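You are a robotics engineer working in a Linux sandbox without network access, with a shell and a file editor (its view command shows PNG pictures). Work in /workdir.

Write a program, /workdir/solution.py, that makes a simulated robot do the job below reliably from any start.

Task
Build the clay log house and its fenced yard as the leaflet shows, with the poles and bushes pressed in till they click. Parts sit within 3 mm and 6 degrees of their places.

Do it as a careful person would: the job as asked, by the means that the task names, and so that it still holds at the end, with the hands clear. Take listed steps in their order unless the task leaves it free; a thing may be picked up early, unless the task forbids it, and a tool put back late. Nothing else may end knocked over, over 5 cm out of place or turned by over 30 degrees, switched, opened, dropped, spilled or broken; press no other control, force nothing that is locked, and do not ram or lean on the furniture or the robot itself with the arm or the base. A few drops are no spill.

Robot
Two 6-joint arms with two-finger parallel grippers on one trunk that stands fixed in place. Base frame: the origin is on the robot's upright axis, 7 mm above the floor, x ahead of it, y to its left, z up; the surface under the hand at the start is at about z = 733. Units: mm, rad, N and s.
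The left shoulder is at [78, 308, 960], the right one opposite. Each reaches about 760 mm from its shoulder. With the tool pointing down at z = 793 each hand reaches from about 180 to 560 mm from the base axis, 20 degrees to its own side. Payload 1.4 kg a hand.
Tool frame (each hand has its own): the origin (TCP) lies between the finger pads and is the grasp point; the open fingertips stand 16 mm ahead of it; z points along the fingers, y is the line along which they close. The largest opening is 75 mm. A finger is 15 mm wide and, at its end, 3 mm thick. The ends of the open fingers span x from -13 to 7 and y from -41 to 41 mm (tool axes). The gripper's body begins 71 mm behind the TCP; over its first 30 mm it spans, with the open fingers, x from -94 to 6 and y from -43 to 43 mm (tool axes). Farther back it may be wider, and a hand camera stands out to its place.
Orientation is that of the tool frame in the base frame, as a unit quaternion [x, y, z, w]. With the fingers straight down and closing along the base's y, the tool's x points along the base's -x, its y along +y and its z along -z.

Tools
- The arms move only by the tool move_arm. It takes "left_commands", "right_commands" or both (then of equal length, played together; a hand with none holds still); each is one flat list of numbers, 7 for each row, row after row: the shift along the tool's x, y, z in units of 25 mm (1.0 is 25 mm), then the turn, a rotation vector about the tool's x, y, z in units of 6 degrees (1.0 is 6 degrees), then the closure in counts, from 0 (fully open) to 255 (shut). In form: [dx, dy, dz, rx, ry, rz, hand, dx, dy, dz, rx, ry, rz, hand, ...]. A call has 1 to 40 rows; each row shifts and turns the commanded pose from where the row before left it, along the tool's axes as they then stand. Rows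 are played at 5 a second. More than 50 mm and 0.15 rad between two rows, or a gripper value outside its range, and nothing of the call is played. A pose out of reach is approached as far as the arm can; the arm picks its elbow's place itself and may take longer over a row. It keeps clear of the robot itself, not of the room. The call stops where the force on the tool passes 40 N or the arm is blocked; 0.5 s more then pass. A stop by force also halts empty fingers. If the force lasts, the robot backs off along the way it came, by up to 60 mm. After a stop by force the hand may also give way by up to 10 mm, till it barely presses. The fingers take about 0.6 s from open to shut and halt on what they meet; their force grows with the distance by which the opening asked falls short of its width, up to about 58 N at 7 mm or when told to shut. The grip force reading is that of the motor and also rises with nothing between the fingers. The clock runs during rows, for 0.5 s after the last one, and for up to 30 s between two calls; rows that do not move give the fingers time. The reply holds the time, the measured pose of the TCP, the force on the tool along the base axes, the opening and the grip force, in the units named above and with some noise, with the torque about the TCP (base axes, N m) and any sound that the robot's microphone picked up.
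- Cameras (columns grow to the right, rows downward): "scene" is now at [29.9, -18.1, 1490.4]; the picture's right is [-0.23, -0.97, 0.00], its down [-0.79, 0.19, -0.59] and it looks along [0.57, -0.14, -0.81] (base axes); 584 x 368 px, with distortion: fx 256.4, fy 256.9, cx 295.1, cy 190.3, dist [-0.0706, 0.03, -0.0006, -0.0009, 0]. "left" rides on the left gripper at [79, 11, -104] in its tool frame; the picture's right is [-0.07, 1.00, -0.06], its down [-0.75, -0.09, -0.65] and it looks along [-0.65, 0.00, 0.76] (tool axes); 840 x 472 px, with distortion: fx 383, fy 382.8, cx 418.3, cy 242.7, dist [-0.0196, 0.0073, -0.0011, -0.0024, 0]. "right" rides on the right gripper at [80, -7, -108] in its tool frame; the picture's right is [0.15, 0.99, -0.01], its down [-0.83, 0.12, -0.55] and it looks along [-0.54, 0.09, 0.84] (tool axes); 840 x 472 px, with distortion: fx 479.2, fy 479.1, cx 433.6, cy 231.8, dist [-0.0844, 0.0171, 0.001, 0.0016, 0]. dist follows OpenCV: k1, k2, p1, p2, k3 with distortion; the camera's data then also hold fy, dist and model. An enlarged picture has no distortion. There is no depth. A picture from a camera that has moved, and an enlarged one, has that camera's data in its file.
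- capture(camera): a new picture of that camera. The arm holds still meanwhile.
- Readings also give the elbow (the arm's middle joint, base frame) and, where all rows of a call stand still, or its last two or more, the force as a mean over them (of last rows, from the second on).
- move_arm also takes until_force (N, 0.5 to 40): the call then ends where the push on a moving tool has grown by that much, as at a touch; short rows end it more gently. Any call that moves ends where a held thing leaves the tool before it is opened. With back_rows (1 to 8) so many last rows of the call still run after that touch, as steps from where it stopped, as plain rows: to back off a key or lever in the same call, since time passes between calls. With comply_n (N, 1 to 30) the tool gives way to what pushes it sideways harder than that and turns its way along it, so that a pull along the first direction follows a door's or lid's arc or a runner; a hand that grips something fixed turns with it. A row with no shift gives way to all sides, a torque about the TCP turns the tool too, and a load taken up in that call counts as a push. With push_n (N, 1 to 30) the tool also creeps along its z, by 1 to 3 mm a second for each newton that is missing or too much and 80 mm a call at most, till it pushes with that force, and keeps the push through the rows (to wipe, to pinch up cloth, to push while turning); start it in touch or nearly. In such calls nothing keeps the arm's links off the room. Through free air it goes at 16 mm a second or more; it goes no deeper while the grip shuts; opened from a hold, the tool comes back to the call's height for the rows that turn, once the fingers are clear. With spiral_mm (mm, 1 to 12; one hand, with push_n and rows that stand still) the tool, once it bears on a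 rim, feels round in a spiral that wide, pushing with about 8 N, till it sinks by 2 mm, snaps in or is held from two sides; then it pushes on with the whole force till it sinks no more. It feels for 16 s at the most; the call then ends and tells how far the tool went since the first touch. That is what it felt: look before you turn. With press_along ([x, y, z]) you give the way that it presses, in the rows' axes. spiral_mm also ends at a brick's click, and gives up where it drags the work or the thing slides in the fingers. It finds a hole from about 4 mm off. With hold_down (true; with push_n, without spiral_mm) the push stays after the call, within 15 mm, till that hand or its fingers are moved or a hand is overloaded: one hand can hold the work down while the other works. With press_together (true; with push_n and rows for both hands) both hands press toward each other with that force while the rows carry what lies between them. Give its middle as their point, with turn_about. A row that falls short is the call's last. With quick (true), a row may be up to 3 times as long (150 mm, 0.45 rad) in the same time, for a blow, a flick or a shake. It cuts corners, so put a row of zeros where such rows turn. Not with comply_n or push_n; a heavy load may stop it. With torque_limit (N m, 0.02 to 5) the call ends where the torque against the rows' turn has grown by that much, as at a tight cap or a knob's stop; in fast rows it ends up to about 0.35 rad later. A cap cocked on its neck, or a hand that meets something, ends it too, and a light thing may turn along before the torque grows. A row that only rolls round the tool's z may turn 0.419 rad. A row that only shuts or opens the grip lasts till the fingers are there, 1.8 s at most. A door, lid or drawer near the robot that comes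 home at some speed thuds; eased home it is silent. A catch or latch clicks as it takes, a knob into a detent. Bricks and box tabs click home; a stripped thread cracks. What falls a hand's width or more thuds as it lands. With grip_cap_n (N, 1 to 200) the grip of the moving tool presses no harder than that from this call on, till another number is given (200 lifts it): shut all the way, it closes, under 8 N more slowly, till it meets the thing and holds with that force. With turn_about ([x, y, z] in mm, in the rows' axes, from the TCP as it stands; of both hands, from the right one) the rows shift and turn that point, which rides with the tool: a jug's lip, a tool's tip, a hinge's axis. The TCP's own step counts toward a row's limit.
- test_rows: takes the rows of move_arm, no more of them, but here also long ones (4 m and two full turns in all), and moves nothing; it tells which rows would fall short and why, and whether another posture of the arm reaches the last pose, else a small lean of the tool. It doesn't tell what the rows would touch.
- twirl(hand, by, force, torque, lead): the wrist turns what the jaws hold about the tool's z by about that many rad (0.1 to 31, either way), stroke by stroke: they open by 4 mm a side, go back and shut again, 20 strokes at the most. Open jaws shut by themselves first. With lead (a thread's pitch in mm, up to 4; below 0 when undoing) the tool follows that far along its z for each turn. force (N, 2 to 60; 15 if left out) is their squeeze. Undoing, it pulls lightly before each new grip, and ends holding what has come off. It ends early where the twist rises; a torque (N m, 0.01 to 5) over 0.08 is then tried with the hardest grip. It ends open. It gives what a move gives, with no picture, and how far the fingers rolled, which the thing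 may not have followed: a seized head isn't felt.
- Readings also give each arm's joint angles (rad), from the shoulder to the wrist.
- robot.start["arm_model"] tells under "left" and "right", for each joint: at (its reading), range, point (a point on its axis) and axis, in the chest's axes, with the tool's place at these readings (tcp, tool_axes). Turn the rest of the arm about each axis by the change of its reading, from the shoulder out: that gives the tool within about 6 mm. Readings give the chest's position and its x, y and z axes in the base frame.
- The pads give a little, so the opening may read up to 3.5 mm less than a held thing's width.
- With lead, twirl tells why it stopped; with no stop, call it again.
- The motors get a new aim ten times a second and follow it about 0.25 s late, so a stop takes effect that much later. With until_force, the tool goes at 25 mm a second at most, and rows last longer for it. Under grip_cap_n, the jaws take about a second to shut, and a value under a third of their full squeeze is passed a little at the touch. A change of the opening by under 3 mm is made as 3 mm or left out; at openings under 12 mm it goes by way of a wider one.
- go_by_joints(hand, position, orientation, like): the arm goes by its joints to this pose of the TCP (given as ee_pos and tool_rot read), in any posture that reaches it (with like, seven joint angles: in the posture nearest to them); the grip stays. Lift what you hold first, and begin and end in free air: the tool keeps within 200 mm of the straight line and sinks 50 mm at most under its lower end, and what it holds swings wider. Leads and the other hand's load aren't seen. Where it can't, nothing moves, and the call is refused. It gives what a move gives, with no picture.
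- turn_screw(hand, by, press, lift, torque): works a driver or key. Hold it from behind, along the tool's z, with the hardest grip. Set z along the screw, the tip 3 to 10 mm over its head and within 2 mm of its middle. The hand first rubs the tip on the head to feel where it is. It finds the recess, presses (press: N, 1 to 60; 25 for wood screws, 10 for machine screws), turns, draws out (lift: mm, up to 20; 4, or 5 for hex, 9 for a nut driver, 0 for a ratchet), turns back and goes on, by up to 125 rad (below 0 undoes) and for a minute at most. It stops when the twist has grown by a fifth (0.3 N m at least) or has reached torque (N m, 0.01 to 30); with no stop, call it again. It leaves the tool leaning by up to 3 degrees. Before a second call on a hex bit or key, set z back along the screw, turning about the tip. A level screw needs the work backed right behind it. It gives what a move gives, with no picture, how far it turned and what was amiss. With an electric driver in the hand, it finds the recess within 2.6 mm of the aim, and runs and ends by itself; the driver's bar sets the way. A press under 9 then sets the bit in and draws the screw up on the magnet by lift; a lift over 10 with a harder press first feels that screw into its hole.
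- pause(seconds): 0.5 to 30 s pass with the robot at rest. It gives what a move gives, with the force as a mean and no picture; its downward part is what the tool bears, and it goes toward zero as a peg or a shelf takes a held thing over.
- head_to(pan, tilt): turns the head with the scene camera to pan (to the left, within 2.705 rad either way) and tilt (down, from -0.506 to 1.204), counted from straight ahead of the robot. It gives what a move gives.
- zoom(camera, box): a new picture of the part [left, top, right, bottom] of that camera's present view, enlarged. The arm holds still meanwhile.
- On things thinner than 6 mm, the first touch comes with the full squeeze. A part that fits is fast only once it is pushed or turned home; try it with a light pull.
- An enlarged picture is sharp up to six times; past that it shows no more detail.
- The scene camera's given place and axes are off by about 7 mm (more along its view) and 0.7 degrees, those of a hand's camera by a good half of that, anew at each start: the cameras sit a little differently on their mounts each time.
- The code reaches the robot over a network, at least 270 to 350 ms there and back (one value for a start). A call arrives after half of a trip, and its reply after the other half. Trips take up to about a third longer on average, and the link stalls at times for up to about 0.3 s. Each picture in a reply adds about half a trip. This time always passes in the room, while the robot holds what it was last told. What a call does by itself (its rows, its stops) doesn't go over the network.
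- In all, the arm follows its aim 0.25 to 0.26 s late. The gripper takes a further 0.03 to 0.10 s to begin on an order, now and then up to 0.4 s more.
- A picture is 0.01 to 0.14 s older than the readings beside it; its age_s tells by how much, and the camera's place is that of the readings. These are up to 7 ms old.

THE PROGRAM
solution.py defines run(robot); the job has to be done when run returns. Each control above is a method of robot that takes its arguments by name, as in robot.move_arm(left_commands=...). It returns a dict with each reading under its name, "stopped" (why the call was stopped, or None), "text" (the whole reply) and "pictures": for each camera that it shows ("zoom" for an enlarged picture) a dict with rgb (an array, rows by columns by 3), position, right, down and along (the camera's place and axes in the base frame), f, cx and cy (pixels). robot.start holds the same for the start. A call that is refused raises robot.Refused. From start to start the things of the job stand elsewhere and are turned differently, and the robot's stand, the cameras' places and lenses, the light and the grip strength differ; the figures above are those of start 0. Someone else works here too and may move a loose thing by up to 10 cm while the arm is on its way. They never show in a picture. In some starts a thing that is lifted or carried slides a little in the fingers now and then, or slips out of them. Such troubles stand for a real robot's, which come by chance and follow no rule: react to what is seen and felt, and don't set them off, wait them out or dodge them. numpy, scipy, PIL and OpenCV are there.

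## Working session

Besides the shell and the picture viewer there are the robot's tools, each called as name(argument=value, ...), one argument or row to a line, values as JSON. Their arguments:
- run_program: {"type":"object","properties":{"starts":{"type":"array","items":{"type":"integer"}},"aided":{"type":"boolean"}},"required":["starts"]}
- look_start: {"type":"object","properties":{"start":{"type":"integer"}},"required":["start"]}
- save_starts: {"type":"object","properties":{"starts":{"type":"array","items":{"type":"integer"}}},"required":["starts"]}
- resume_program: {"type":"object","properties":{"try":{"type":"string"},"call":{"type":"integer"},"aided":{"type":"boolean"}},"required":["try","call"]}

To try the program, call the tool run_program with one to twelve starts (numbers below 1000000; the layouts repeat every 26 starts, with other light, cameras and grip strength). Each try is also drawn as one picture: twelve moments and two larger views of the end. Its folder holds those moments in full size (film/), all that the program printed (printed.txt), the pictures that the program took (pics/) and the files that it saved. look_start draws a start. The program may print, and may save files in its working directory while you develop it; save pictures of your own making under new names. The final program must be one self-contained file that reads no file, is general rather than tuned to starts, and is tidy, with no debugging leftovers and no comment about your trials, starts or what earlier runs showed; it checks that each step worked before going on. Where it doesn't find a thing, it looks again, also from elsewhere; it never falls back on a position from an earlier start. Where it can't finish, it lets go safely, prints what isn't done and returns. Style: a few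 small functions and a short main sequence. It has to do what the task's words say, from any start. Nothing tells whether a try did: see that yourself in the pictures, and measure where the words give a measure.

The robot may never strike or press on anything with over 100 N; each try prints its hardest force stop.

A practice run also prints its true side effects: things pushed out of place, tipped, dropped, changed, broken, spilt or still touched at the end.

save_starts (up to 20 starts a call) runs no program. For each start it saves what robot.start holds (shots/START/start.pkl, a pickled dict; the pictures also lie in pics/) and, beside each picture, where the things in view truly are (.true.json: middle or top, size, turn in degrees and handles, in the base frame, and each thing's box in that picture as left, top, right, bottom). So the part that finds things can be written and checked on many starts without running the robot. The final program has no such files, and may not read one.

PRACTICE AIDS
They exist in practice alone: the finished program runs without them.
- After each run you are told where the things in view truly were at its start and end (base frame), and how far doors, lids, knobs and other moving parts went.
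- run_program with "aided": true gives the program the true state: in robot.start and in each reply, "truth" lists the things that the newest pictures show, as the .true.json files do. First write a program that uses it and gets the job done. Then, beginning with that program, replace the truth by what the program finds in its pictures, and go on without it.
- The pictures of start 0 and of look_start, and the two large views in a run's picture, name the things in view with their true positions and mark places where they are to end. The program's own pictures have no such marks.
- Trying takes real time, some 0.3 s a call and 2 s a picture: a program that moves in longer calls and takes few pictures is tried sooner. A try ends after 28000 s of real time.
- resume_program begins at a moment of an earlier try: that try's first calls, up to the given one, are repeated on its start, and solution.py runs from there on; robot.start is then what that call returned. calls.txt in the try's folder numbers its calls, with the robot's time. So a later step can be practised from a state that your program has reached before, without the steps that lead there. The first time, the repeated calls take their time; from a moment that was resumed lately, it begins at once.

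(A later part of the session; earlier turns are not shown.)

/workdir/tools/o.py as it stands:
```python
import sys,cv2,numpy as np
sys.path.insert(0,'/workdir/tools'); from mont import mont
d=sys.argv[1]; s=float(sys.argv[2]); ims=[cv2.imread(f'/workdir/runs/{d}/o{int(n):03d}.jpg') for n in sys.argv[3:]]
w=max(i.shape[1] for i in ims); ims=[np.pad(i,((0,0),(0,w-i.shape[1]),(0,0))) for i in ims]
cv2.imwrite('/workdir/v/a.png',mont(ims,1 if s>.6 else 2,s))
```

```bash
cd /workdir && sed -n 292,395p src/g_plans.py; sed -n 1,30p src/h_hands.py
```

```text
    for ground in [*lanes, *(footprint([other]) for other in others)]:
        cv2.fillConvexPoly(free, corners(ground), 0)
    cv2.polylines(free, [corners(footprint(scene.racks[1:]))], True, 0, 3)
    room = cv2.distanceTransform(free, cv2.DIST_L2, 3)
    spots = np.array(list(product(range(240, 600, 15), range(-600, 601, 15), [scene.height])))
    if attitude is None:
        attitude = ball_lying() if part.kind == 'bush' else np.eye(4)
    for yaw in range(0, 360, 30):
        rest = turn('z', yaw) @ attitude
        rooms = sample(room, scene.plan.project(spots[:, None] + apply(rest, marks(part.kind)) * (1, 1, 0))).min(1)
        costs = (45 - rooms).clip(0) / 8 + norm(spots - part.pose[:3, 3], axis=1) / 150
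        found += [(cost, shift(*spot[:2], scene.support(spot)) @ rest) for cost, spot in zip(costs[rooms > 12], spots[rooms > 12])]
    return cheapest_first(found)


def way_to_rest(holds, places, obstacles, onward=None):
    """The easiest way to lay a part down at one of the places, or None; from there one of the onward holds has to work."""
    best, holds = [], [hold for hold in holds if places and from_above(places[0][1] @ hold.grip.pose)]
    for cost, pose in places:
        if best and cost + holds[0].cost > best[0].cost - 3:
            break
        near = [[hold for hold in group if 170 < norm((pose[:3, 3] - hold.arm.shoulder)[:2]) < 520][:40]
                for group in (holds, onward or [])]
        there = carried(near[0], [pose], obstacles)[:1] if near[1] or not onward else []
        further = carried(near[1], [pose], obstacles) if there and onward else []
        if there and (further or not onward):
            cost += further[0].cost - onward[0].cost if onward else 0
            best = cheapest_first([*best, there[0]._replace(cost=there[0].cost + cost)])
    return best[0] if best else None


def overreach(arm, kind, pose, ways):
    """By how many mm a part is too far off for an arm, roughly, at each of these shifts."""
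    sight = pose[:2, 3] + ways - arm.shoulder[:2]
    lengthwise = 0.7 if kind in ROUND else (unit(sight) @ pose[:2, 0]) ** 2
    return norm(sight, axis=1) - 480 - 75 * lengthwise


def nearer(arms, thing):
    return min(arms, key=lambda arm: norm(thing.pose[:3, 3] - arm.shoulder))


def handy(scene, arm, kind, poses, others, limit):
    """Whether an arm holds a part with ease in one of these poses."""
    obstacles = Obstacles(scene.fixtures + others)
    return any(grip.cost + awkwardness(arm, kind, pose, grip, obstacles) < limit * 15 / scene.margin
               for grip in grips_for(kind) for pose in poses)


def lawn_ways(scene, arms):
    """Shifts of the lawn, the best first, each with its cost: the arms should reach the places of their parts."""
    ways = np.vstack([(0, 0), list(product(range(310, 450, 10), range(-140, 180, 10))) - scene.lawn.pose[:2, 3]])
    excess, house, fine = [np.full(len(ways), -scene.margin)], scene.house, True
    for kind, place in list(chain(*STEPS))[len(scene.built):]:
        pose = scene.lawn.pose @ place
        source = next((part for part in scene.parts if part.kind == kind == 'bush'), scene.racks[kind not in WALLS])
        excess += [overreach(nearer(arms, source), kind, pose, ways), 255 - pose[0, 3] - ways[:, 0]]
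        fine = fine and handy(scene, nearer(arms, source), kind, turns_of(kind, pose), house, 1.5)
        house.append(Thing(kind, pose))
    return rated_ways(ways, np.max(excess, 0) + scene.margin, fine)


def rack_ways(scene, arms, rack):
    """Shifts of a rack, the best first, each with its cost: its parts should come within reach."""
    ways, arm, parts = np.array(list(product(range(-200, 41, 10), range(-120, 121, 10)))), nearer(arms, rack), scene.riders(rack)
    points = apply(rack.pose @ shift(z=-RACK_TOP), marks('wall rack')) + np.insert(ways, 2, 0, 1)[:, None]
    overhang = (sample(1 - scene.table, scene.plan.project(points), 1) + (points[..., 0] < 215)).sum(1)
    swept = np.array([scene.paper_in(footprint([rack], [(0, 0), way])) for way in ways])
    ways = ways[(overhang <= overhang[~ways.any(1)]) & (swept < swept.min() + 800)]
    excess = [overreach(arm, part.kind, part.pose, ways) + scene.margin - 30 for part in parts]
    fine = all(handy(scene, arm, part.kind, [part.pose], [rack], 4) for part in parts)
    return rated_ways(ways, 2 * np.max([np.zeros(len(ways)), *excess], 0), fine)


def rated_ways(ways, excess, fine):
    """A board that is fine where it lies may stay at no cost; very short ways are left out."""
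    lengths = norm(ways, axis=1)
    costs = np.where(lengths > 0, excess + lengths / 20 + 8, excess * (not fine))
    return sorted((cost, tuple(way)) for cost, way in zip(costs, ways) if not 0 < norm(way) < 20)


def arrangement(scene, arms):
    """The shifts that bring the lawn and the racks within reach, in an order in which they do not meet."""
    def swept(board, *ways):
        return cv2.convexHull(np.vstack([grounds[board] + np.float32(way) for way in ways]))

    lawn, best, least = scene.lawn, [], np.inf
    grounds = {board: footprint([board]) for board in (lawn, *scene.racks)}
    options = {rack: rack_ways(scene, arms, rack) for rack in scene.racks}
    for total, way in lawn_ways(scene, arms):
        if total >= least:
            break
        moves = [(lawn, way)]
        for rack in scene.racks:
            for (cost, own), first in product(options[rack], (False, True)):
                beyond = own + 15 * unit(np.array(own))
                if not (any(way) and overlap(swept(lawn, 15 * unit(np.array(way)), way), swept(rack, own if first else (0, 0)))
                        or any(own) and overlap(swept(rack, beyond - own, beyond), swept(lawn, (0, 0) if first else way))):
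                    moves.insert(0 if first else len(moves), (rack, own))
                    total += cost
                    break
        if len(moves) == 3 and total < least:
            best, least = moves, total
    return [(board, np.array(way)) for board, way in best if any(way)]


# ---------------------------------------------------------------- moving about, looking and taking

LOW_VIEWS = [*product((260, 320, 400, 480), (25, 35, 50))]  # the camera's distance and dip
HIGH_VIEWS = [*product((220, 280), (45, 60, 75)), (340, 35), (420, 35)]


class Hand(Arm):
    """An arm at work in the scene."""

    def __init__(self, robot, name):
        super().__init__(robot, name)
        self.scene = self.other = self.load = self.grip = None
        self.error = np.eye(4)  # takes the arm's poses to where its camera finds them, beside the lawn

    @property
    def tool(self):
        return self.error @ self.pose

    @property
    def held(self):
        return Thing(self.load.kind, self.tool @ self.load.pose)

    @property
    def true_grip(self):
        return Grip(inv(self.load.pose), self.grip.width, 0)

    @property
    def hold(self):
```

```bash
cd /workdir && cat tools/d.sh; W=200 tools/d.sh 043_start52 | grep -v ckpt | sed -n 20,140p
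```

```text
# d.sh RUN [fromcall] [tocall]
grep -vE "\]  (lawn|trim|rack|seated) |arrangement \[\]|^cal|^ -?[0-9]" /workdir/runs/$1/dbg.txt | awk -v a=${2:-0} -v b=${3:-99999} '/^\[/{n=substr($1,2)+0} n>=a&&n<=b' | grep -vE "loose .* False 0\.[3-9]" | sed -E 's/ +/ /g; s/\[ /[/g; s/ [0-9]+s\]/]/; s/\. / /g' | cut -c1-${W:-190}
[149] DROPPED lower side wall 0.0 [441.8 -300.2 849.6]
[149] TROUBLE Trouble('the held thing left the tool') _dropping < place_part | 
[159] sought #4 lower side wall 0.4 [461 -312.7 757.1 94.6 122.2 65.5] true[3.5 10.7 -6.6] yaw -16 tilt 90/133
[174] surveyed; missing [] wall [474 -9.5]
[174] arrangement [('wall rack', array([-20, 0]))]
[174] ===== aside bush
[180] located #5 bush 0.6 [10.8 -4 10.9 -29.3 -95.8 -0 ] 0.48 0.48 
[184] gripped [-0.4 1.2 -0.5 0.2 0.1 0.1] 21.4
[194] ===== drag wall rack [-20 0] right gable [-20 0.]
[199] located #6 gable 0.68 [-2 2.2 -0 0.7 0.5 -0 ] 0.68 0.69 0.69 0.69 true[1.7 -0.3 0.9] yaw -0 tilt 0/1
[202] gripped [-0.4 0 -0.1 0.2 0.2 -0.1] 9.8
[204] hauled [-20 0.] [-26.6 0 0.4 0.1 1.8 0.5] [3.8, -0.1, 1.8]
[224] loose lower side wall True 0.28 [440 -304.9 764.3]
[224] surveyed; missing [] wall [474 -9.5]
[228] located #7 lower side wall 0.76 [-3.7 -0.2 -0 -2.2 0 1.1] 0.77 0.77 0.77 0.77 true[3.3 1.5 -0 ] yaw -1 tilt 0/1
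[231] gripped [0.6 0.2 1.2 0.1 0.2 -0.1] 9.8
[232] fetched lower side wall right 0.58
[236] located #8 lower side wall 0.69 [-0.6 0.3 -0.5 0 0.3 -0.7] 0.68 0.69 0.68 0.69 true[0.2 0 0.2] yaw 1 tilt 1/1
[240] landed [-0 -0.6 -5.2 -0.1 0.3 -0.2] [2.6, 2.8, 0.7]
[242] pushed 5 [2.4 -0.4 -2.5 0.1 -0.4 0.1] [-3.9, -3.4, 6.3] []
[248] located #9 lower side wall 0.68 [0.2 0.2 -0.3 0.6 -0.1 0.5] 0.68 0.65 0.68 0.68 true[0.3 0.5 0.3] yaw -0 tilt 0/1
[248] ===== lower side wall
[255] located #10 lower side wall 0.56 [-2.9 -1.3 -3.5 -1.6 1.2 0 ] 0.58 0.35 0.40 0.56 true[3.2 -12.2 -12.5] yaw -1 tilt 90/4
[258] gripped [0.1 0.4 0.1 0.3 -0.1 0 ] 0.0
[258] TROUBLE Lost('the fingers miss the lower side wall') grasp < take < fetch < place_part | 
[267] sought #11 lower side wall 0.54 [439.5 -303.1 747.5 -8 -9.6 96.4] true[1.6 -11.8 -10.1] yaw -1 tilt 90/11
[282] surveyed; missing [] wall [474 -9.5]
[287] located #12 lower side wall 0.49 [0.3 0.3 0.9 1.8 1.2 0.1] 0.49 0.21 0.44 0.42 true[1.2 -11.9 -10.6] yaw -1 tilt 90/9
[293] gripped [-1.3 0.7 -1.9 0.1 0.2 0.1] 0.0
[293] TROUBLE Lost('the fingers miss the lower side wall') grasp < take < fetch < place_part | 
[312] loose lower side wall False 0.26 [444 -296.3 763.4]
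[312] loose lower side wall True 0.02 [278.1 -46.7 761.5]
[312] surveyed; missing [] wall [474 -9.5]
[316] located #13 lower side wall 0.19 [-5.6 -2.9 -9.2 2.4 -2.1 2.7] 0.12 0.09 0.15 0.23 true[6.7 85.4 8.9] yaw 3 tilt 90/4
[321] gripped [-0.1 0.3 0.6 -0 0 -0.2] 9.8
[322] fetched lower side wall right 4.58
[327] located #14 lower side wall 0.1 [2.2 -0.5 2.9 0 -7.9 0.4] 0.09 0.12 0.11 0.07 true[-17 -84 -80.8] yaw -1 tilt 0/9
[329] located #15 lower side wall 0.14 [-0.2 0.1 9 0 2.1 -0.6] 0.08 0.09 0.09 0.16 0.08 true[-1.8 -84.8 -88.7] yaw 0 tilt 0/2
[331] located #16 lower side wall 0.14 [-0.3 0.2 8.9 0.1 2.1 -0.6] 0.07 0.08 0.08 0.15 0.09 0.08 true[-1.7 -84.9 -88.6] yaw 0 tilt 0/2
[331] TROUBLE Lost('the lower side wall is not made out') sight < measure < insert < _dropping < place_part | 
[349] loose window wall False 0.17 [450.9 -300.2 758 ]
[349] loose window wall True 0.01 [435.7 100.2 759.1]
[349] surveyed; missing ['window wall'] wall [474 -9.5]
[356] loose window wall True 0.01 [756.8 -419.3 759.1]
[357] fetched lower side wall right 4.58
[361] located #17 lower side wall 0.09 [-0 -0.3 0.7 -0.3 2 -0 ] 0.09 0.08 0.09 0.06 true[0.8 -79.6 -96.1] yaw -0 tilt 0/2
[363] located #18 lower side wall 0.14 [-0.3 -0.1 9 -0.1 2.1 -0.2] 0.07 0.06 0.07 0.15 0.08 true[1.7 -80.2 -104 ] yaw -0 tilt 0/2
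[365] located #19 lower side wall 0.14 [-0.2 -0.1 9 -0 2.1 -0.2] 0.08 0.06 0.08 0.15 0.08 0.08 true[1.6 -80.2 -104 ] yaw -0 tilt 0/2
[365] TROUBLE Lost('the lower side wall is not made out') sight < measure < insert < _dropping < place_part | 
[381] sought #20 lower side wall 0.14 [481 -76.4 732.8 -6.8 12 -119.2] true[-70.4 -128.2 -0.4] yaw 10 tilt 0/11
[383] sought #21 lower side wall 0.14 [485.4 -77.6 730.9 -0.4 0.5 -119.7] true[-69.1 -127 25.5] yaw 10 tilt 0/1
[398] loose window wall False 0.05 [443.3 -306.2 757.4]
[398] loose lower side wall True 0.44 [443.5 -307.3 763.3]
[398] loose window wall True 0.01 [440.9 98.8 758.6]
[398] surveyed; missing ['window wall'] wall [474 -9.5]
[405] loose window wall True 0.08 [445.3 -305.8 752.3]
[414] loose window wall True 0.01 [468 13.8 760.6]
[419] located #22 lower side wall 0.51 [0.9 -0.6 -2.6 3.2 0.2 0.3] 0.45 0.52 0.35 0.53 true[-0 12.9 -11.9] yaw -1 tilt 90/0
[422] gripped [-0.6 -0.5 -0.9 0 0.2 -0.1] 0.0
[422] TROUBLE Lost('the fingers miss the lower side wall') grasp < take < fetch < place_part | 
[431] sought #23 lower side wall 0.74 [437.1 -307.1 752.2 63.4 72.3 75.1] true[3.1 4.7 -4 ] yaw 0 tilt 90/87
[446] surveyed; missing [] wall [474 -9.5]
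[446] TROUBLE Stuck('no lower side wall can be brought to its place') next_move < <lambda> < fetch < place_part | 
[450] sought #24 lower side wall 0.77 [430.9 -306.8 760 66.8 76.3 74 ] true[1.7 -1.8 1.8] yaw -1 tilt 90/92
[465] surveyed; missing [] wall [474 -9.5]
[471] located #25 lower side wall 0.71 [0.5 -3.6 2.2 -2.1 -0.3 -0.7] 0.73 0.73 0.73 0.73 true[1.3 1.2 -0.3] yaw -0 tilt 90/90
[471] TROUBLE Stuck('no lower side wall can be brought to its place') next_move < <lambda> < fetch < place_part | 
[476] sought #26 lower side wall 0.68 [432.7 -308.1 755.4 64.5 73.5 75.7] true[3.3 1.7 0.3] yaw -0 tilt 90/88
[491] surveyed; missing [] wall [474 -9.5]
[491] TROUBLE Stuck('no lower side wall can be brought to its place') next_move < <lambda> < fetch < place_part | 
```

```bash
cd /workdir && python3 tools/o.py 043_start52 0.55 4 10 11 13 24; cat src/b_parts.py | sed -n 1,181p
```

```text
# ---------------------------------------------------------------- the parts
# A shape is a list of convex pieces, each given by its corner points. A part's x runs along it, its y through it
# and its z upward, from the middle of the face on which it sits.

def rod(start, end, radius, cap, flat=1.0):
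    """A bar along x or z with rounded ends; flat narrows it across y."""
    start, end = np.array(start, float), np.array(end, float)
    along, angles = unit(end - start), np.radians(np.arange(0, 360, 22.5))
    ring = radius * (np.outer(np.cos(angles), (0, 1, 0)) + flat * np.outer(np.sin(angles), np.cross(along, (0, 1, 0))))
    return np.vstack([tip + sign * along * cap * inset + ring * (1 - cap / radius * lack)
                      for tip, sign in ((start, 1), (end, -1)) for inset, lack in ((0, 0.8), (0.3, 0.27), (0.85, 0))])


def block(xs, ys, zs):
    return np.array(list(product(xs, ys, zs)), float)


def prism(outline, half):
    return np.array([(x, y, z) for x, z in outline for y in (-half, half)], float)


def logs(start, end, *courses):
    return [rod((start, 0, 9 * k + 4.5), (end, 0, 9 * k + 4.5), 5.5, 3.8, 0.85) for k in courses]


def peg(x, length):
    return rod((x, 0, -length), (x, 0, 2), 3, 1.8)


def fence(half, pickets):
    return ([rod((x, 0, 0), (x, 0, 31), 4.5, 3) for x in (-half, half)]
            + [rod((x, 0, 3.5), (x, 0, 27.5), 3.2, 2.8) for x in pickets]
            + [rod((-half, 0, z), (half, 0, z), 1.8, 1) for z in (10.5, 21.5)])


def gable_top():
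    return ([prism([(side * 52, 27), (side * 5.5, 62.5), (side * 5.5, 27)], 5.1) for side in (-1, 1)]
            + [block((-6, 6), (-5, 5), (27, 56))])


def roof_slopes():
    outline = np.array([(60.6, 0), (63, 3.3), (0, 51), (0, 45.7)])
    return [prism(outline * (side, 1), 25)[:, [1, 0, 2]] for side in (-1, 1)]


def roof_moss():
    outline = np.array([(59, 6), (60.5, 8), (5, 49.5), (5, 46.5)])
    verges = [prism(outline * (side, 1), 2.5)[:, [1, 0, 2]] + (22.5, 0, 0) for side in (-1, 1)]
    return [np.vstack([block((-25, 25), (-6, 6), (48, 60)), block((-23, 23), (-4, 4), (62.3,))]), *verges]


def directions(count):
    """Unit vectors, spread evenly from straight up to straight down."""
    up, around = np.linspace(1, -1, count), 2.39996 * np.arange(count)
    return np.c_[np.sqrt(1 - up ** 2) * np.cos(around), np.sqrt(1 - up ** 2) * np.sin(around), up]


def patch(x, y, half_x, half_y):
    return block((x - half_x, x + half_x), (y - half_y, y + half_y), (RACK_TOP,))


RACK_TOP, LAWN_THICKNESS = 14, 18
HALVES = {'lawn': (95, 100), 'wall rack': (140, 120), 'yard rack': (140, 120)}
BALL_MIDDLE = shift(z=10.8)
ROSES = np.array([apply(turn('z', 30 * k) @ turn('y', slope), (0, 0, 11.38))
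                  for k, slope in enumerate([0] + [47.3, 88.6] * 6)])
SLOTS = list(product((-68, 68), (-87, -29, 29, 87)))
WALLS = ('lower side wall', 'window wall', 'plain end wall', 'doorway wall', 'gable')
SHAPES = {  # pieces by their stuff; later ones show in front of earlier ones
    'lower side wall': {'clay': logs(-43, 43, 0, 1, 2) + logs(-27, 27, 3)},
    'window wall': {'clay': logs(-43, 43, 0, 1) + logs(-27, 27, 2)},
    'plain end wall': {'clay': logs(-36, 36, 0, 1, 2) + logs(-52, 52, 3)},
    'doorway wall': {'clay': logs(-36, -11, 0, 1, 2) + logs(11, 36, 0, 1, 2) + logs(-52, 52, 3)},
    'gable': {'clay': logs(-36, 36, 0, 1) + logs(-52, 52, 2) + gable_top()},
    'door': {'dark': [block((-10, 10), (-3, 3), (-8, 26))]},
    'short fence': {'wood': [peg(-19, 8), peg(19, 8)], 'fence': fence(19, [0])},
    'long fence': {'wood': [peg(-36, 8), peg(36, 8)], 'fence': fence(36, [-12, 12])},
    'pole': {'wood': [peg(0, 7)], 'dark': [rod((0, 0, 0), (0, 0, 42), 6, 2.5), rod((0, 0, 40), (0, 0, 60), 6, 4)],
             'fence': [rod((0, 0, 41.5), (0, 0, 48.5), 6.7, 1)]},
    'bush': {'wood': [peg(0, 7)], 'roses': [apply(BALL_MIDDLE, 11.7 * directions(200))]},
    'beam': {'timber': [rod((-47.5, 0, 5), (47.5, 0, 5), 5, 1)]},
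    'roof half': {'tile': roof_slopes(), 'moss': roof_moss()},
    'wall rack': {'wood': [patch(0, 0, 140, 120)], 'dark': [patch(x, y, 53, 6.2) for x, y in SLOTS]},
    'yard rack': {'wood': [patch(0, 0, 140, 120)],
                  'dark': [patch(78.5, -37.5, 49, 3), patch(25.5, -91.5, 3, 3), patch(90.5, -91.5, 3, 3)]},
    'lawn': {'moss': [block((-95, 95), (-100, 100), (-LAWN_THICKNESS, 0))]},
    'dowel': {'wood': [rod((0, 0, 0), (0, 0, 60), 2, 2)]},
    'table': {'wood': [block((0, 1000), (-900, 900), (-300, 0))]},
    'trunk': {'dark': [block((-100, 165), (-415, 415), (700, 897))]},
    'neck': {'dark': [block((-100, 60), (-70, 70), (897, 1500))]},
    'room wall': {'paint': [block((-700, 700), (0, 500), (-500, 900))]},
}
SHAPES['upturned bush'] = dict(reversed(SHAPES['bush'].items()))
TONES = {  # least and most redness and brightness, beside the lawn's
    'clay': ((0.7, -0.35), (1.3, 0)), 'fence': ((0.55, -0.2), (1.1, 0.3)), 'dark': ((0.45, -0.6), (1, -0.15)),
    'wood': ((0.35, -0.05), (0.75, 0.3)), 'tile': ((0.45, -0.3), (1, 0.1)), 'moss': ((-0.2, -0.2), (0.15, 0.1)),
    'timber': ((0.45, -0.08), (0.75, 0.3)), 'roses': ((0, -0.2), (1.1, 0.15))}
SEATS = {  # where parts stand in the racks
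    'wall rack': [(WALLS, shift(x, y, 5)) for x, y in SLOTS],
    'yard rack': [((kind,), shift(x, y, RACK_TOP)) for kind, xs, y in (
        ('long fence', (-85, 20), 15.5), ('door', (108,), 15.5), ('short fence', (-102, -24.5), -39),
        ('pole', (-99, -44), -91.5)) for x in xs],
}


def pair(x, y, z=0, yaw=0):
    return [shift(side * x, y, z) @ turn('z', yaw) for side in (-1, 1)]


STEPS = [  # the leaflet's steps: each part with its place on the lawn
    [('lower side wall', place) for place in pair(42, 38, 0, 90)],
    [('door', shift(0, 5))],
    [('doorway wall', shift(0, 5)), ('plain end wall', shift(0, 71))],
    [('short fence', place) for place in pair(43, -86)] + [('long fence', place) for place in pair(82, -12, 0, 90)],
    [('bush', place) for place in pair(42, -48)] + [('pole', place) for place in pair(82, 84)],
    [('window wall', place) for place in pair(42, 38, 36, 90)],
    [('gable', shift(0, y, 36)) for y in (5, 71)],
    [('beam', shift(0, 38, 92) @ turn('z', 90))],
    [('roof half', shift(0, 38 + side * 25.7, 57) @ turn('z', side * 90)) for side in (-1, 1)],
]
KIT = [kind for step in STEPS for kind, _ in step]
STANDING = {  # what stays up on a flat top, with the turns in which to look for it
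    'roof half': range(0, 360, 8), **dict.fromkeys(WALLS, range(0, 180, 4)), 'beam': range(0, 180, 3), 'bush': [0]}
FALLEN = {  # the pitches and rolls in which a part comes to rest on a flat top
    **dict.fromkeys(KIT, ((0, 90),)), **dict.fromkeys(('door', *WALLS), ((0, 0), (0, 90))),
    'roof half': ((0, 0), (-90, 0), (90, 0), (0, -137), (0, 137)), 'pole': ((90, 0),), 'beam': ((0, 0),), 'bush': ((51, 0),)}


def ball_lying(tilt=51):
    """The pose of a bush on the ground; at the least tilt its peg touches too."""
    return shift(z=12) @ turn('y', tilt) @ inv(BALL_MIDDLE)


def pieces_of(kind, pose):
    return [apply(pose, piece) for pieces in SHAPES[kind].values() for piece in pieces]


@lru_cache(None)
def marks(kind):
    """Points spread over a part."""
    points = np.hstack([np.linspace(piece, piece.mean(0), 6) for piece in pieces_of(kind, np.eye(4))]).reshape(-1, 3)
    chosen, distances = [], 1000 - points[:, 2]
    while distances.max() > 9:
        chosen.append(points[distances.argmax()])
        distances = np.minimum(distances, norm(points - chosen[-1], axis=1))
    return np.array(chosen)


def grounded(kind, pose):
    """The pose, shifted so that the part touches the ground with its middle over the origin."""
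    return shift(*-apply(pose, marks(kind).mean(0))[:2], -np.vstack(pieces_of(kind, pose))[:, 2].min()) @ pose


def attitudes(kind, tilts, step):
    """Poses of a part on the ground at these pitches and rolls, turned all round."""
    rests = [grounded(kind, turn('y', pitch) @ turn('x', roll)) for pitch, roll in tilts]
    return [turn('z', yaw) @ rest for rest in rests for yaw in range(0, 360, 45 if kind == 'bush' else step)]


class Thing:
    misses = 0  # how often the fingers have shut on nothing where it seemed to be

    def __init__(self, kind, pose):
        self.kind, self.pose = kind, pose

    @property
    def pieces(self):
        return pieces_of(self.kind, self.pose)

    @property
    def points(self):
        return apply(self.pose, marks(self.kind))

    @property
    def middle(self):
        return self.points.mean(0)


def all_pieces(things):
    return [piece for thing in things for piece in thing.pieces]
```

View /workdir/v/a.png

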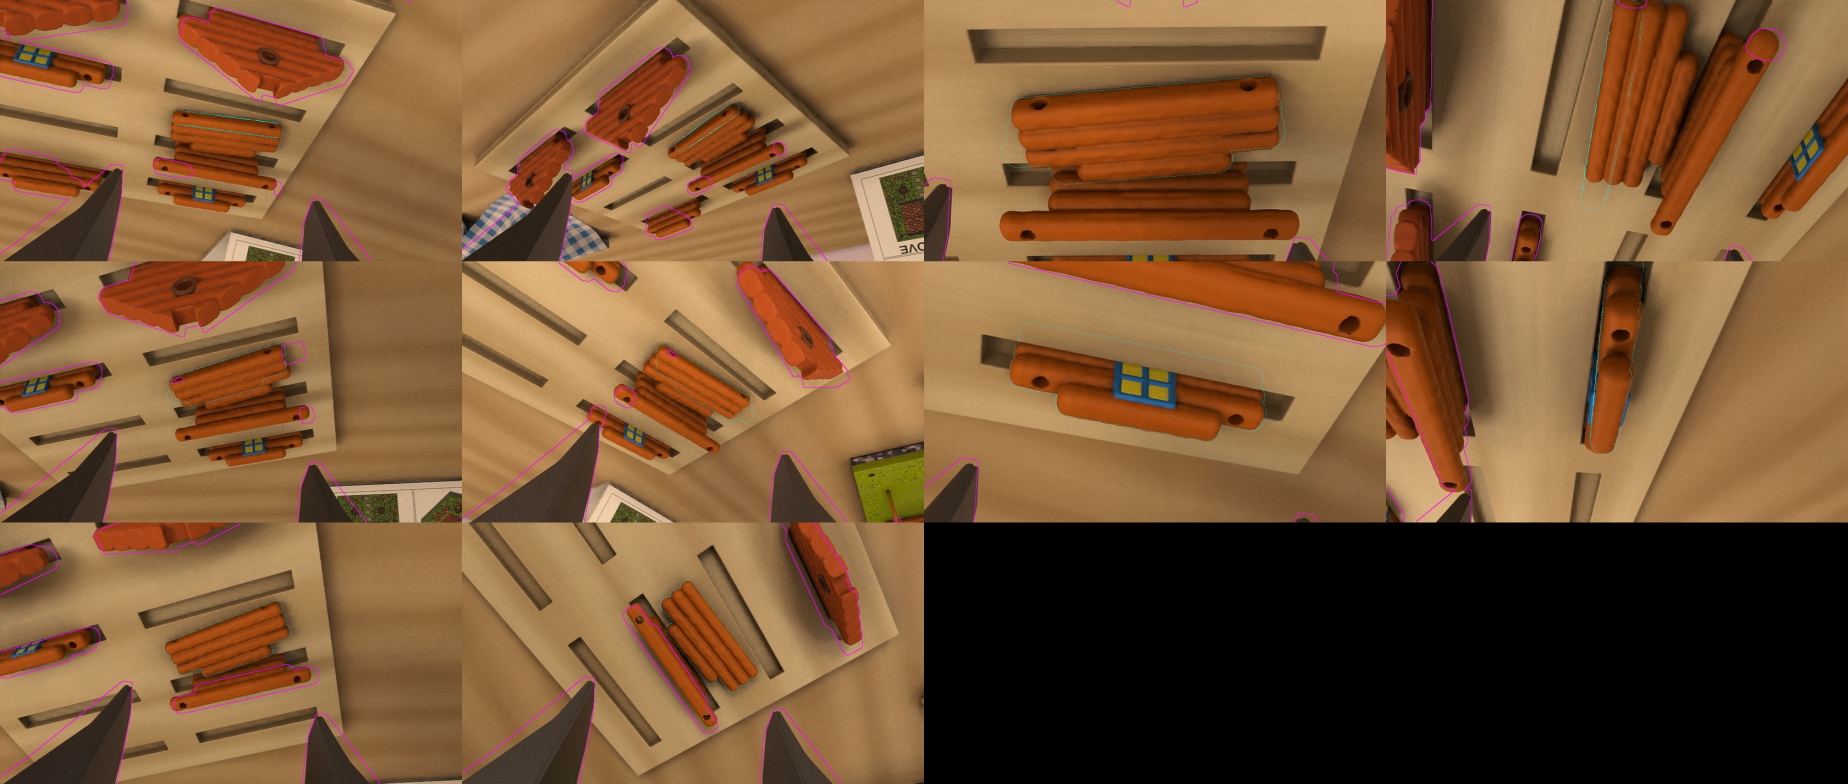

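```bash
cd /workdir && grep -E "^\[(224|312|349) " runs/043_start52/dbg.txt | cut -c1-120; W=200 tools/d.sh 043_start53 | grep -v ckpt | awk '/DROPPED bush/{f=1} f' | head -50
```

```text
[224 354s]  loose roof half False 0.54 [402.9 177.5 783.7]
[224 354s]  loose roof half False 0.51 [420.4 320.4 789.6]
[224 354s]  seated plain end wall 0.73 3.66
[224 354s]  seated gable 0.69 0.34
[224 354s]  seated window wall 0.69 2.25
[224 354s]  seated lower side wall 0.69 1.62
[224 354s]  seated window wall 0.68 0.4
[224 354s]  seated gable 0.66 0.36
[224 354s]  seated pole 0.58 1.25
[224 354s]  seated long fence 0.55 2.13
[224 354s]  seated pole 0.54 0.6
[224 354s]  seated door 0.54 3.01
[224 354s]  seated long fence 0.53 0.43
[224 354s]  seated short fence 0.49 0.43
[224 354s]  seated short fence 0.47 0.45
[224 354s]  loose lower side wall False 0.46 [ 441.8 -303.4  763.2]
[224 354s]  loose doorway wall False 0.76 [297.4 357.4 759.6]
[224 354s]  loose beam False 0.59 [ 439.  -298.7  752.7]
[224 354s]  loose bush False 0.52 [ 246.2 -221.   755.3]
[224 354s]  loose bush False 0.45 [ 310.2 -161.7  756.6]
[224 354s]  loose lower side wall True 0.28 [ 440.  -304.9  764.3]
[224 354s] surveyed; missing [] wall [474.   -9.5]
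[312 525s]  loose roof half False 0.54 [402.3 177.2 784.8]
[312 525s]  loose roof half False 0.52 [420.4 320.4 789.5]
[312 525s]  seated plain end wall 0.72 3.28
[312 525s]  seated gable 0.69 0.36
[312 525s]  seated window wall 0.69 0.99
[312 525s]  seated window wall 0.68 0.64
[312 525s]  seated gable 0.68 0.25
[312 525s]  seated pole 0.57 1.28
[312 525s]  seated long fence 0.55 2.05
[312 525s]  seated door 0.54 2.97
[312 525s]  seated long fence 0.52 0.43
[312 525s]  seated pole 0.51 0.3
[312 525s]  seated short fence 0.49 0.43
[312 525s]  seated short fence 0.46 0.46
[312 525s]  loose lower side wall False 0.26 [ 444.  -296.3  763.4]
[312 525s]  loose doorway wall False 0.76 [297.4 357.4 759.6]
[312 525s]  loose beam False 0.54 [ 205.5 -449.1  752.7]
[312 525s]  loose bush False 0.52 [ 246.2 -221.   755.3]
[312 525s]  loose bush False 0.45 [ 309.7 -161.5  757.7]
[312 525s]  loose lower side wall True 0.02 [278.1 -46.7 761.5]
[312 525s]  seated lower side wall 0.1 5.76
[312 525s] surveyed; missing [] wall [474.   -9.5]
[349 596s]  loose roof half False 0.54 [402.7 177.3 784.2]
[349 596s]  loose roof half False 0.51 [420.9 320.8 788.7]
[349 596s]  seated plain end wall 0.71 0.3
[349 596s]  seated window wall 0.69 3.08
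[349 596s]  seated gable 0.68 0.33
[349 596s]  seated gable 0.67 0.35
[349 596s]  seated pole 0.57 0.57
[349 596s]  seated long fence 0.56 2.06
[349 596s]  seated door 0.54 2.96
[349 596s]  seated long fence 0.51 0.47
[349 596s]  seated pole 0.5 0.23
[349 596s]  seated short fence 0.49 0.52
[349 596s]  seated short fence 0.47 0.39
[349 596s]  loose window wall False 0.17 [ 450.9 -300.2  758. ]
[349 596s]  loose doorway wall False 0.76 [297.4 357.5 759.5]
[349 596s]  loose beam False 0.54 [ 205.5 -449.2  752.8]
[349 596s]  loose bush False 0.53 [ 246.  -220.9  755.8]
[349 596s]  loose bush False 0.47 [ 309.7 -161.7  757.4]
[349 596s]  loose window wall True 0.01 [435.7 100.2 759.1]
[349 596s] surveyed; missing ['window wall'] wall [474.   -9.5]
[851] DROPPED bush 0.0 [242.9 -333.1 843.6]
[851] TROUBLE Trouble('the held thing left the tool') _dropping < place_part | 
[863] sought #57 bush 0 [225.2 -332.2 747.1 0.2 51.8 -0.2] 
[865] sought #58 bush 0 [225.2 -332.2 747.1 0.2 51.8 -0.2] 
[880] loose bush False 0.29 [243.9 -250.5 750.1]
[880] loose bush False 0.27 [245 -257.8 749.9]
[880] surveyed; missing [] wall [568 1.4]
[884] located #59 bush 0.6 [5.5 -7.4 5.3 -59.4 -60.6 -0 ] 0.45 0.49 
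[890] located #60 bush 0.6 [9 -13.8 7.9 -57 -62.1 0 ] 0.48 0.41 
[898] gripped [0.8 -0.6 -0.5 -0.1 -0.4 -0.3] 21.1
[899] fetched bush right 0.71
[914] located #61 bush 0.6 [-1.4 -0.3 1.1 0.3 0.2 0 ] 0.46 0.45 
[921] gripped [0.9 0.2 -0.1 0.1 -0.4 -0.1] 21.1
[922] fetched bush right 4.31
[926] located #62 bush 0.6 [0.8 0 -0 0.1 1.6 0 ] 0.39 
[931] landed [-0.4 -0.2 -6.8 -0.2 -0.1 0 ] [0.1, 0.1, 4.7]
[932] pushed 10 [-1.3 1 -1.2 0.3 0.6 0 ] [3.2, 1.6, 10.1] []
[933] pushed 18 [-3.4 3.2 -4.1 0.3 0.7 0.2] [-0.7, 1.7, 14.7] ['heard: snap']
[937] ===== bush
[945] located #63 bush 0 [0 -0 0 0 0 -0.] 0.00 0.00 
[945] located #64 upturned bush 0.02 [-0.6 -0.9 0.2 -0.4 -0.1 -0 ] 0.02 0.02 0.02 0.02 
[945] TROUBLE Lost('the bush is not where it was') examine < fetch < place_part | 
[952] sought #65 bush 0 [245.4 -266.7 738.7 -53.6 31.9 108.8] 
[954] sought #66 bush 0 [245.4 -266.7 738.7 -53.6 31.9 108.8] 
[969] loose bush False 0.06 [334.1 -512.8 749.4]
[969] loose bush True 0.07 [269 64.7 752.1]
[969] surveyed; missing ['bush'] wall [568 1.4]
[976] loose bush True 0.05 [339.2 -4.6 751.6]
[985] loose bush True 0.04 [378.4 189.9 753.2]
[986] TROUBLE Lost('no bush is in sight') next_move < <lambda> < fetch < place_part | 
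[1000] loose bush False 0.06 [334.1 -512.7 749.3]
[1000] loose bush True 0.05 [302.1 -530.8 752.2]
[1000] surveyed; missing ['bush'] wall [568 1.4]
[1007] loose bush True 0.05 [341.8 -3.4 750.3]
[1016] loose bush True 0.04 [340.2 -16 752 ]
[1017] TROUBLE Lost('no bush is in sight') next_move < <lambda> < fetch < place_part | 
[1031] loose bush False 0.07 [333.8 -512.9 749.4]
[1031] loose bush True 0.06 [307 -13.7 751.9]
[1031] surveyed; missing ['bush'] wall [568 1.4]
[1038] loose bush True 0.06 [340.8 -2.1 751.5]
[1047] loose bush True 0.04 [378.1 191 754 ]
[1048] TROUBLE Lost('no bush is in sight') next_move < <lambda> < fetch < place_part | 
[1062] loose bush False 0.06 [334 -512.9 749.5]
[1062] loose bush True 0.06 [278 -18.3 753 ]
[1062] surveyed; missing ['bush'] wall [568 1.4]
[1069] loose bush True 0.05 [341 -2.4 751.5]
[1078] loose bush True 0.04 [377.7 191.1 754 ]
[1079] TROUBLE Lost('no bush is in sight') next_move < <lambda> < fetch < place_part | 
[1093] loose bush False 0.06 [334.1 -512.7 749.4]
[1093] loose bush True 0.05 [278.2 -18.1 752.9]
```

```bash
cd /workdir && W=200 tools/d.sh 043_start56 | grep -v ckpt | awk '/DROPPED bush/{f=1} f' | head -70;  W=200 tools/d.sh 043_start54 | grep -v ckpt | awk '/DROPPED gable/{f=1} f' | head -40
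```

```text
[924] DROPPED bush 0.0 [242.2 334.6 858.8]
[924] TROUBLE Trouble('the held thing left the tool') _dropping < place_part | 
[934] sought #58 bush 0.67 [231.2 319.2 754.5 3.7 0.8 62.5] 
[949] surveyed; missing [] wall [704 3.2]
[953] located #59 bush 0.6 [0.7 -11.1 -6.6 -22.3 -1.8 0 ] 0.48 0.37 
[960] gripped [0.2 0.2 -2 -0 -0.1 -0.2] 22.0
[961] fetched bush right 4.65
[965] located #60 bush 0.6 [-2.6 1.1 0.4 4.1 -1 0 ] 0.35 
[970] landed [-0.5 0.6 -1 0.1 0.2 -0.2] [-3.1, -3.4, 3.8]
[971] probed [-1.3 0.4 5.5 -0.2 0.2 -0 ] [0.1, 0.4, 7.2]
[974] landed [-1.3 -1 -0.6 -0 0.3 -0 ] [-1.2, -1.2, 4.0]
[975] probed [0.1 1.2 5.3 0.1 0 0 ] [-1.7, -0.1, 6.0]
[977] located #61 bush 0.6 [0 -0.3 0.1 -1.1 -1.1 -0 ] 0.35 
[980] landed [0.1 0.8 -7.8 0.3 0.4 -0.3] [-2.1, -2.7, 2.8]
[981] pushed 10 [-2.8 -0.5 -2.4 0 0.5 -0.1] [1.6, 2.5, 8.9] []
[982] pushed 18 [-3.8 -0.7 -5.3 -0.2 0.9 0.1] [-0.2, 1.4, 15.3] ['heard: snap']
[986] ===== bush
[986] TROUBLE Stuck('no bush can be brought to its place') next_move < <lambda> < fetch < place_part | 
[993] sought #62 bush 0.67 [231.8 318.3 755.6 1.9 1.5 62.6] 
[1008] surveyed; missing [] wall [704 3.2]
[1012] located #63 bush 0.6 [-0.6 -0.9 0.7 -2.7 -1.2 0 ] 0.51 0.58 
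[1020] gripped [-4 -1.7 17.7 -1.6 2.3 0.3] 0.0
[1020] TROUBLE Lost('the fingers miss the bush') grasp < take < fetch < place_part | 
[1029] sought #64 bush 0.67 [231.4 318.8 755.3 2.4 1.3 62.6] 
[1044] surveyed; missing [] wall [704 3.2]
[1048] located #65 bush 0.6 [-0.5 -0.9 0.6 -2.3 -0.9 0 ] 0.51 0.60 
[1056] gripped [-3.3 -1 18.3 -1.5 2.1 0.2] 0.0
[1056] TROUBLE Lost('the fingers miss the bush') grasp < take < fetch < place_part | 
[1075] loose bush False 0.05 [237.4 316.1 765.4]
[1075] loose bush True 0.03 [374.2 93.8 767.4]
[1075] surveyed; missing ['bush'] wall [704 3.2]
[1082] loose bush True 0.02 [571.8 8.6 767.3]
[1090] loose bush True 0.02 [429.4 -56.8 769.2]
[1091] TROUBLE Lost('no bush is in sight') next_move < <lambda> < fetch < place_part | 
[1105] surveyed; missing [] wall [704 3.2]
[1109] located #66 bush 0.6 [1.4 -0.4 2.5 1.6 -50.4 0 ] 0.48 0.62 
[1117] gripped [-2.1 -0.6 19.2 -1.8 1.7 0.3] 0.0
[1117] TROUBLE Lost('the fingers miss the bush') grasp < take < fetch < place_part | 
[1128] sought #67 bush 0.67 [231.3 319.2 756.3 2.1 1.7 -0.7] 
[1143] surveyed; missing [] wall [704 3.2]
[1147] located #68 bush 0.6 [1 -1.7 -0.4 -0.7 -2.1 0 ] 0.49 0.58 
[1155] gripped [-1.4 -0.3 15.4 -1 1.3 0.3] 0.0
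[1155] TROUBLE Lost('the fingers miss the bush') grasp < take < fetch < place_part | 
[1174] loose bush False 0.04 [410.9 469.9 766.1]
[1174] loose bush True 0.04 [373.9 94.6 767.5]
[1174] surveyed; missing ['bush'] wall [704 3.2]
[1181] loose bush True 0.02 [669.4 255.3 767.1]
[1189] loose bush True 0.02 [428.8 -58.7 770.9]
[1190] TROUBLE Lost('no bush is in sight') next_move < <lambda> < fetch < place_part | 
[1204] loose bush False 0.03 [410.8 469.6 765.8]
[1204] loose bush True 0.03 [374.3 94.7 767.1]
[1204] surveyed; missing ['bush'] wall [704 3.2]
[1211] loose bush True 0.02 [571.4 9.1 767.1]
[1219] loose bush True 0.02 [429.7 -57.4 767.8]
[1220] TROUBLE Lost('no bush is in sight') next_move < <lambda> < fetch < place_part | 
[1229] DROPPED gable 0.0 [541.5 411.1 855.4]
[1229] TROUBLE Trouble('the held thing left the tool') _dropping < place_part | 
[1240] sought #85 gable 0.76 [539.6 401.7 760.7 66.4 75 75.8] true[-4 3.2 -0.4] yaw -1 tilt 90/90
[1255] surveyed; missing [] wall [566 -7.3]
[1259] located #86 gable 0.67 [1.2 -1.9 -2.7 -2.7 -0.6 0.2] 0.69 0.68 0.69 0.69 true[0.8 1.4 3.4] yaw 0 tilt 0/0
[1263] gripped [0 0.2 -1.5 0.1 0.2 0.1] 9.8
[1264] fetched gable left 0.07
[1270] located #87 gable 0.68 [0.1 0.2 0.1 0.4 -0.1 0.3] 0.68 0.18 0.68 0.42 true[0 0.5 0.6] yaw 0 tilt 2/2
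[1274] landed [-0.7 0.9 -1.3 0.2 0.5 0.2] [1.0, -0.6, 0.0]
[1275] probed [1.7 -0.5 -2.3 -0.3 -0.3 0.3] [-3.3, 3.4, 3.4]
[1276] pushed 5 [1.1 -0.1 -1.4 -0.1 -0.2 -0 ] [0.1, 0.2, 2.9] []
[1282] located #88 gable 0.68 [0.7 -0.3 -0.3 0 -0.2 -0.2] 0.68 0.68 0.68 0.68 true[0.2 0.3 1.1] yaw 0 tilt 0/0
[1282] ===== gable
[1282] TROUBLE Stuck('no gable can be brought to its place') next_move < <lambda> < fetch < place_part | 
[1288] sought #89 gable 0.61 [540.9 401.8 769.6 67.6 76.9 73.1] true[-3.6 -4.5 -1.4] yaw 0 tilt 90/93
[1303] surveyed; missing [] wall [566 -7.3]
[1303] TROUBLE Stuck('no gable can be brought to its place') next_move < <lambda> < fetch < place_part | 
[1307] sought #90 gable 0.56 [541.7 401.8 771.6 69.9 78.5 72.6] true[-3.5 -5.2 -1.8] yaw 0 tilt 90/95
[1322] surveyed; missing [] wall [566 -7.3]
[1322] TROUBLE Stuck('no gable can be brought to its place') next_move < <lambda> < fetch < place_part | 
[1326] sought #91 gable 0.54 [541.7 402.1 772.4 68.8 78.3 72.3] true[-3.8 -6.4 -1.9] yaw 0 tilt 90/95
[1341] surveyed; missing [] wall [566 -7.3]
[1341] arrangement [('wall rack', array([-20, -20]))]
[1341] TROUBLE Stuck('the wall rack cannot be dragged') best_pull < drag < bring_near | 
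[1345] sought #92 gable 0.53 [542 401.9 772.5 70.5 78.6 72.5] true[-3.7 -5.9 -2.1] yaw 0 tilt 90/96
[1360] surveyed; missing [] wall [566 -7.3]
[1360] TROUBLE Stuck('no gable can be brought to its place') next_move < <lambda> < fetch < place_part | 
[1364] sought #93 gable 0.49 [542.1 401.6 775.3 72.4 79.4 72.1] true[-3.4 -7.8 -1.5] yaw 0 tilt 90/97
[1379] surveyed; missing [] wall [566 -7.3]
[1379] arrangement [('wall rack', array([-20, -20]))]
[1379] TROUBLE Stuck('the wall rack cannot be dragged') best_pull < drag < bring_near | 
[1383] sought #94 gable 0.52 [542 401.8 773.6 71.9 79.9 71.7] true[-3.5 -6.1 -1.8] yaw 0 tilt 90/97
[1398] surveyed; missing [] wall [566 -7.3]
[1398] TROUBLE Stuck('no gable can be brought to its place') next_move < <lambda> < fetch < place_part | 
[1402] sought #95 gable 0.59 [541.6 401.8 770.1 70.1 78.6 72.7] true[-3.5 -3.7 -1.8] yaw -0 tilt 90/95
[1417] surveyed; missing [] wall [566 -7.3]
[1417] arrangement [('wall rack', array([-20, -20]))]
[1417] TROUBLE Stuck('the wall rack cannot be dragged') best_pull < drag < bring_near | 
```

```bash
cd /workdir && python3 tools/o.py 043_start53 0.5 57 58 65 66; cp v/a.png v/b.png; python3 tools/o.py 043_start56 0.5 58 63; cp v/a.png v/c.png; python3 tools/o.py 043_start54 0.5 85 93; python3 -c "
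import cv2,numpy as np
a=[cv2.imread('v/%s.png'%k) for k in 'bca']; w=max(x.shape[1] for x in a)
cv2.imwrite('v/a.png',np.vstack([np.pad(x,((0,0),(0,w-x.shape[1]),(0,0))) for x in a]))"; grep -i -E "bush" runs/043_start53/*.txt | grep -v dbg | grep -v printed | head; ls runs/043_start53 | grep -v -E "^(o|g|k|ck|s)[0-9]"
```

```text
calls.txt
dbg.txt
film
film.png
log.pkl
pics
printed.txt
solution.py
```

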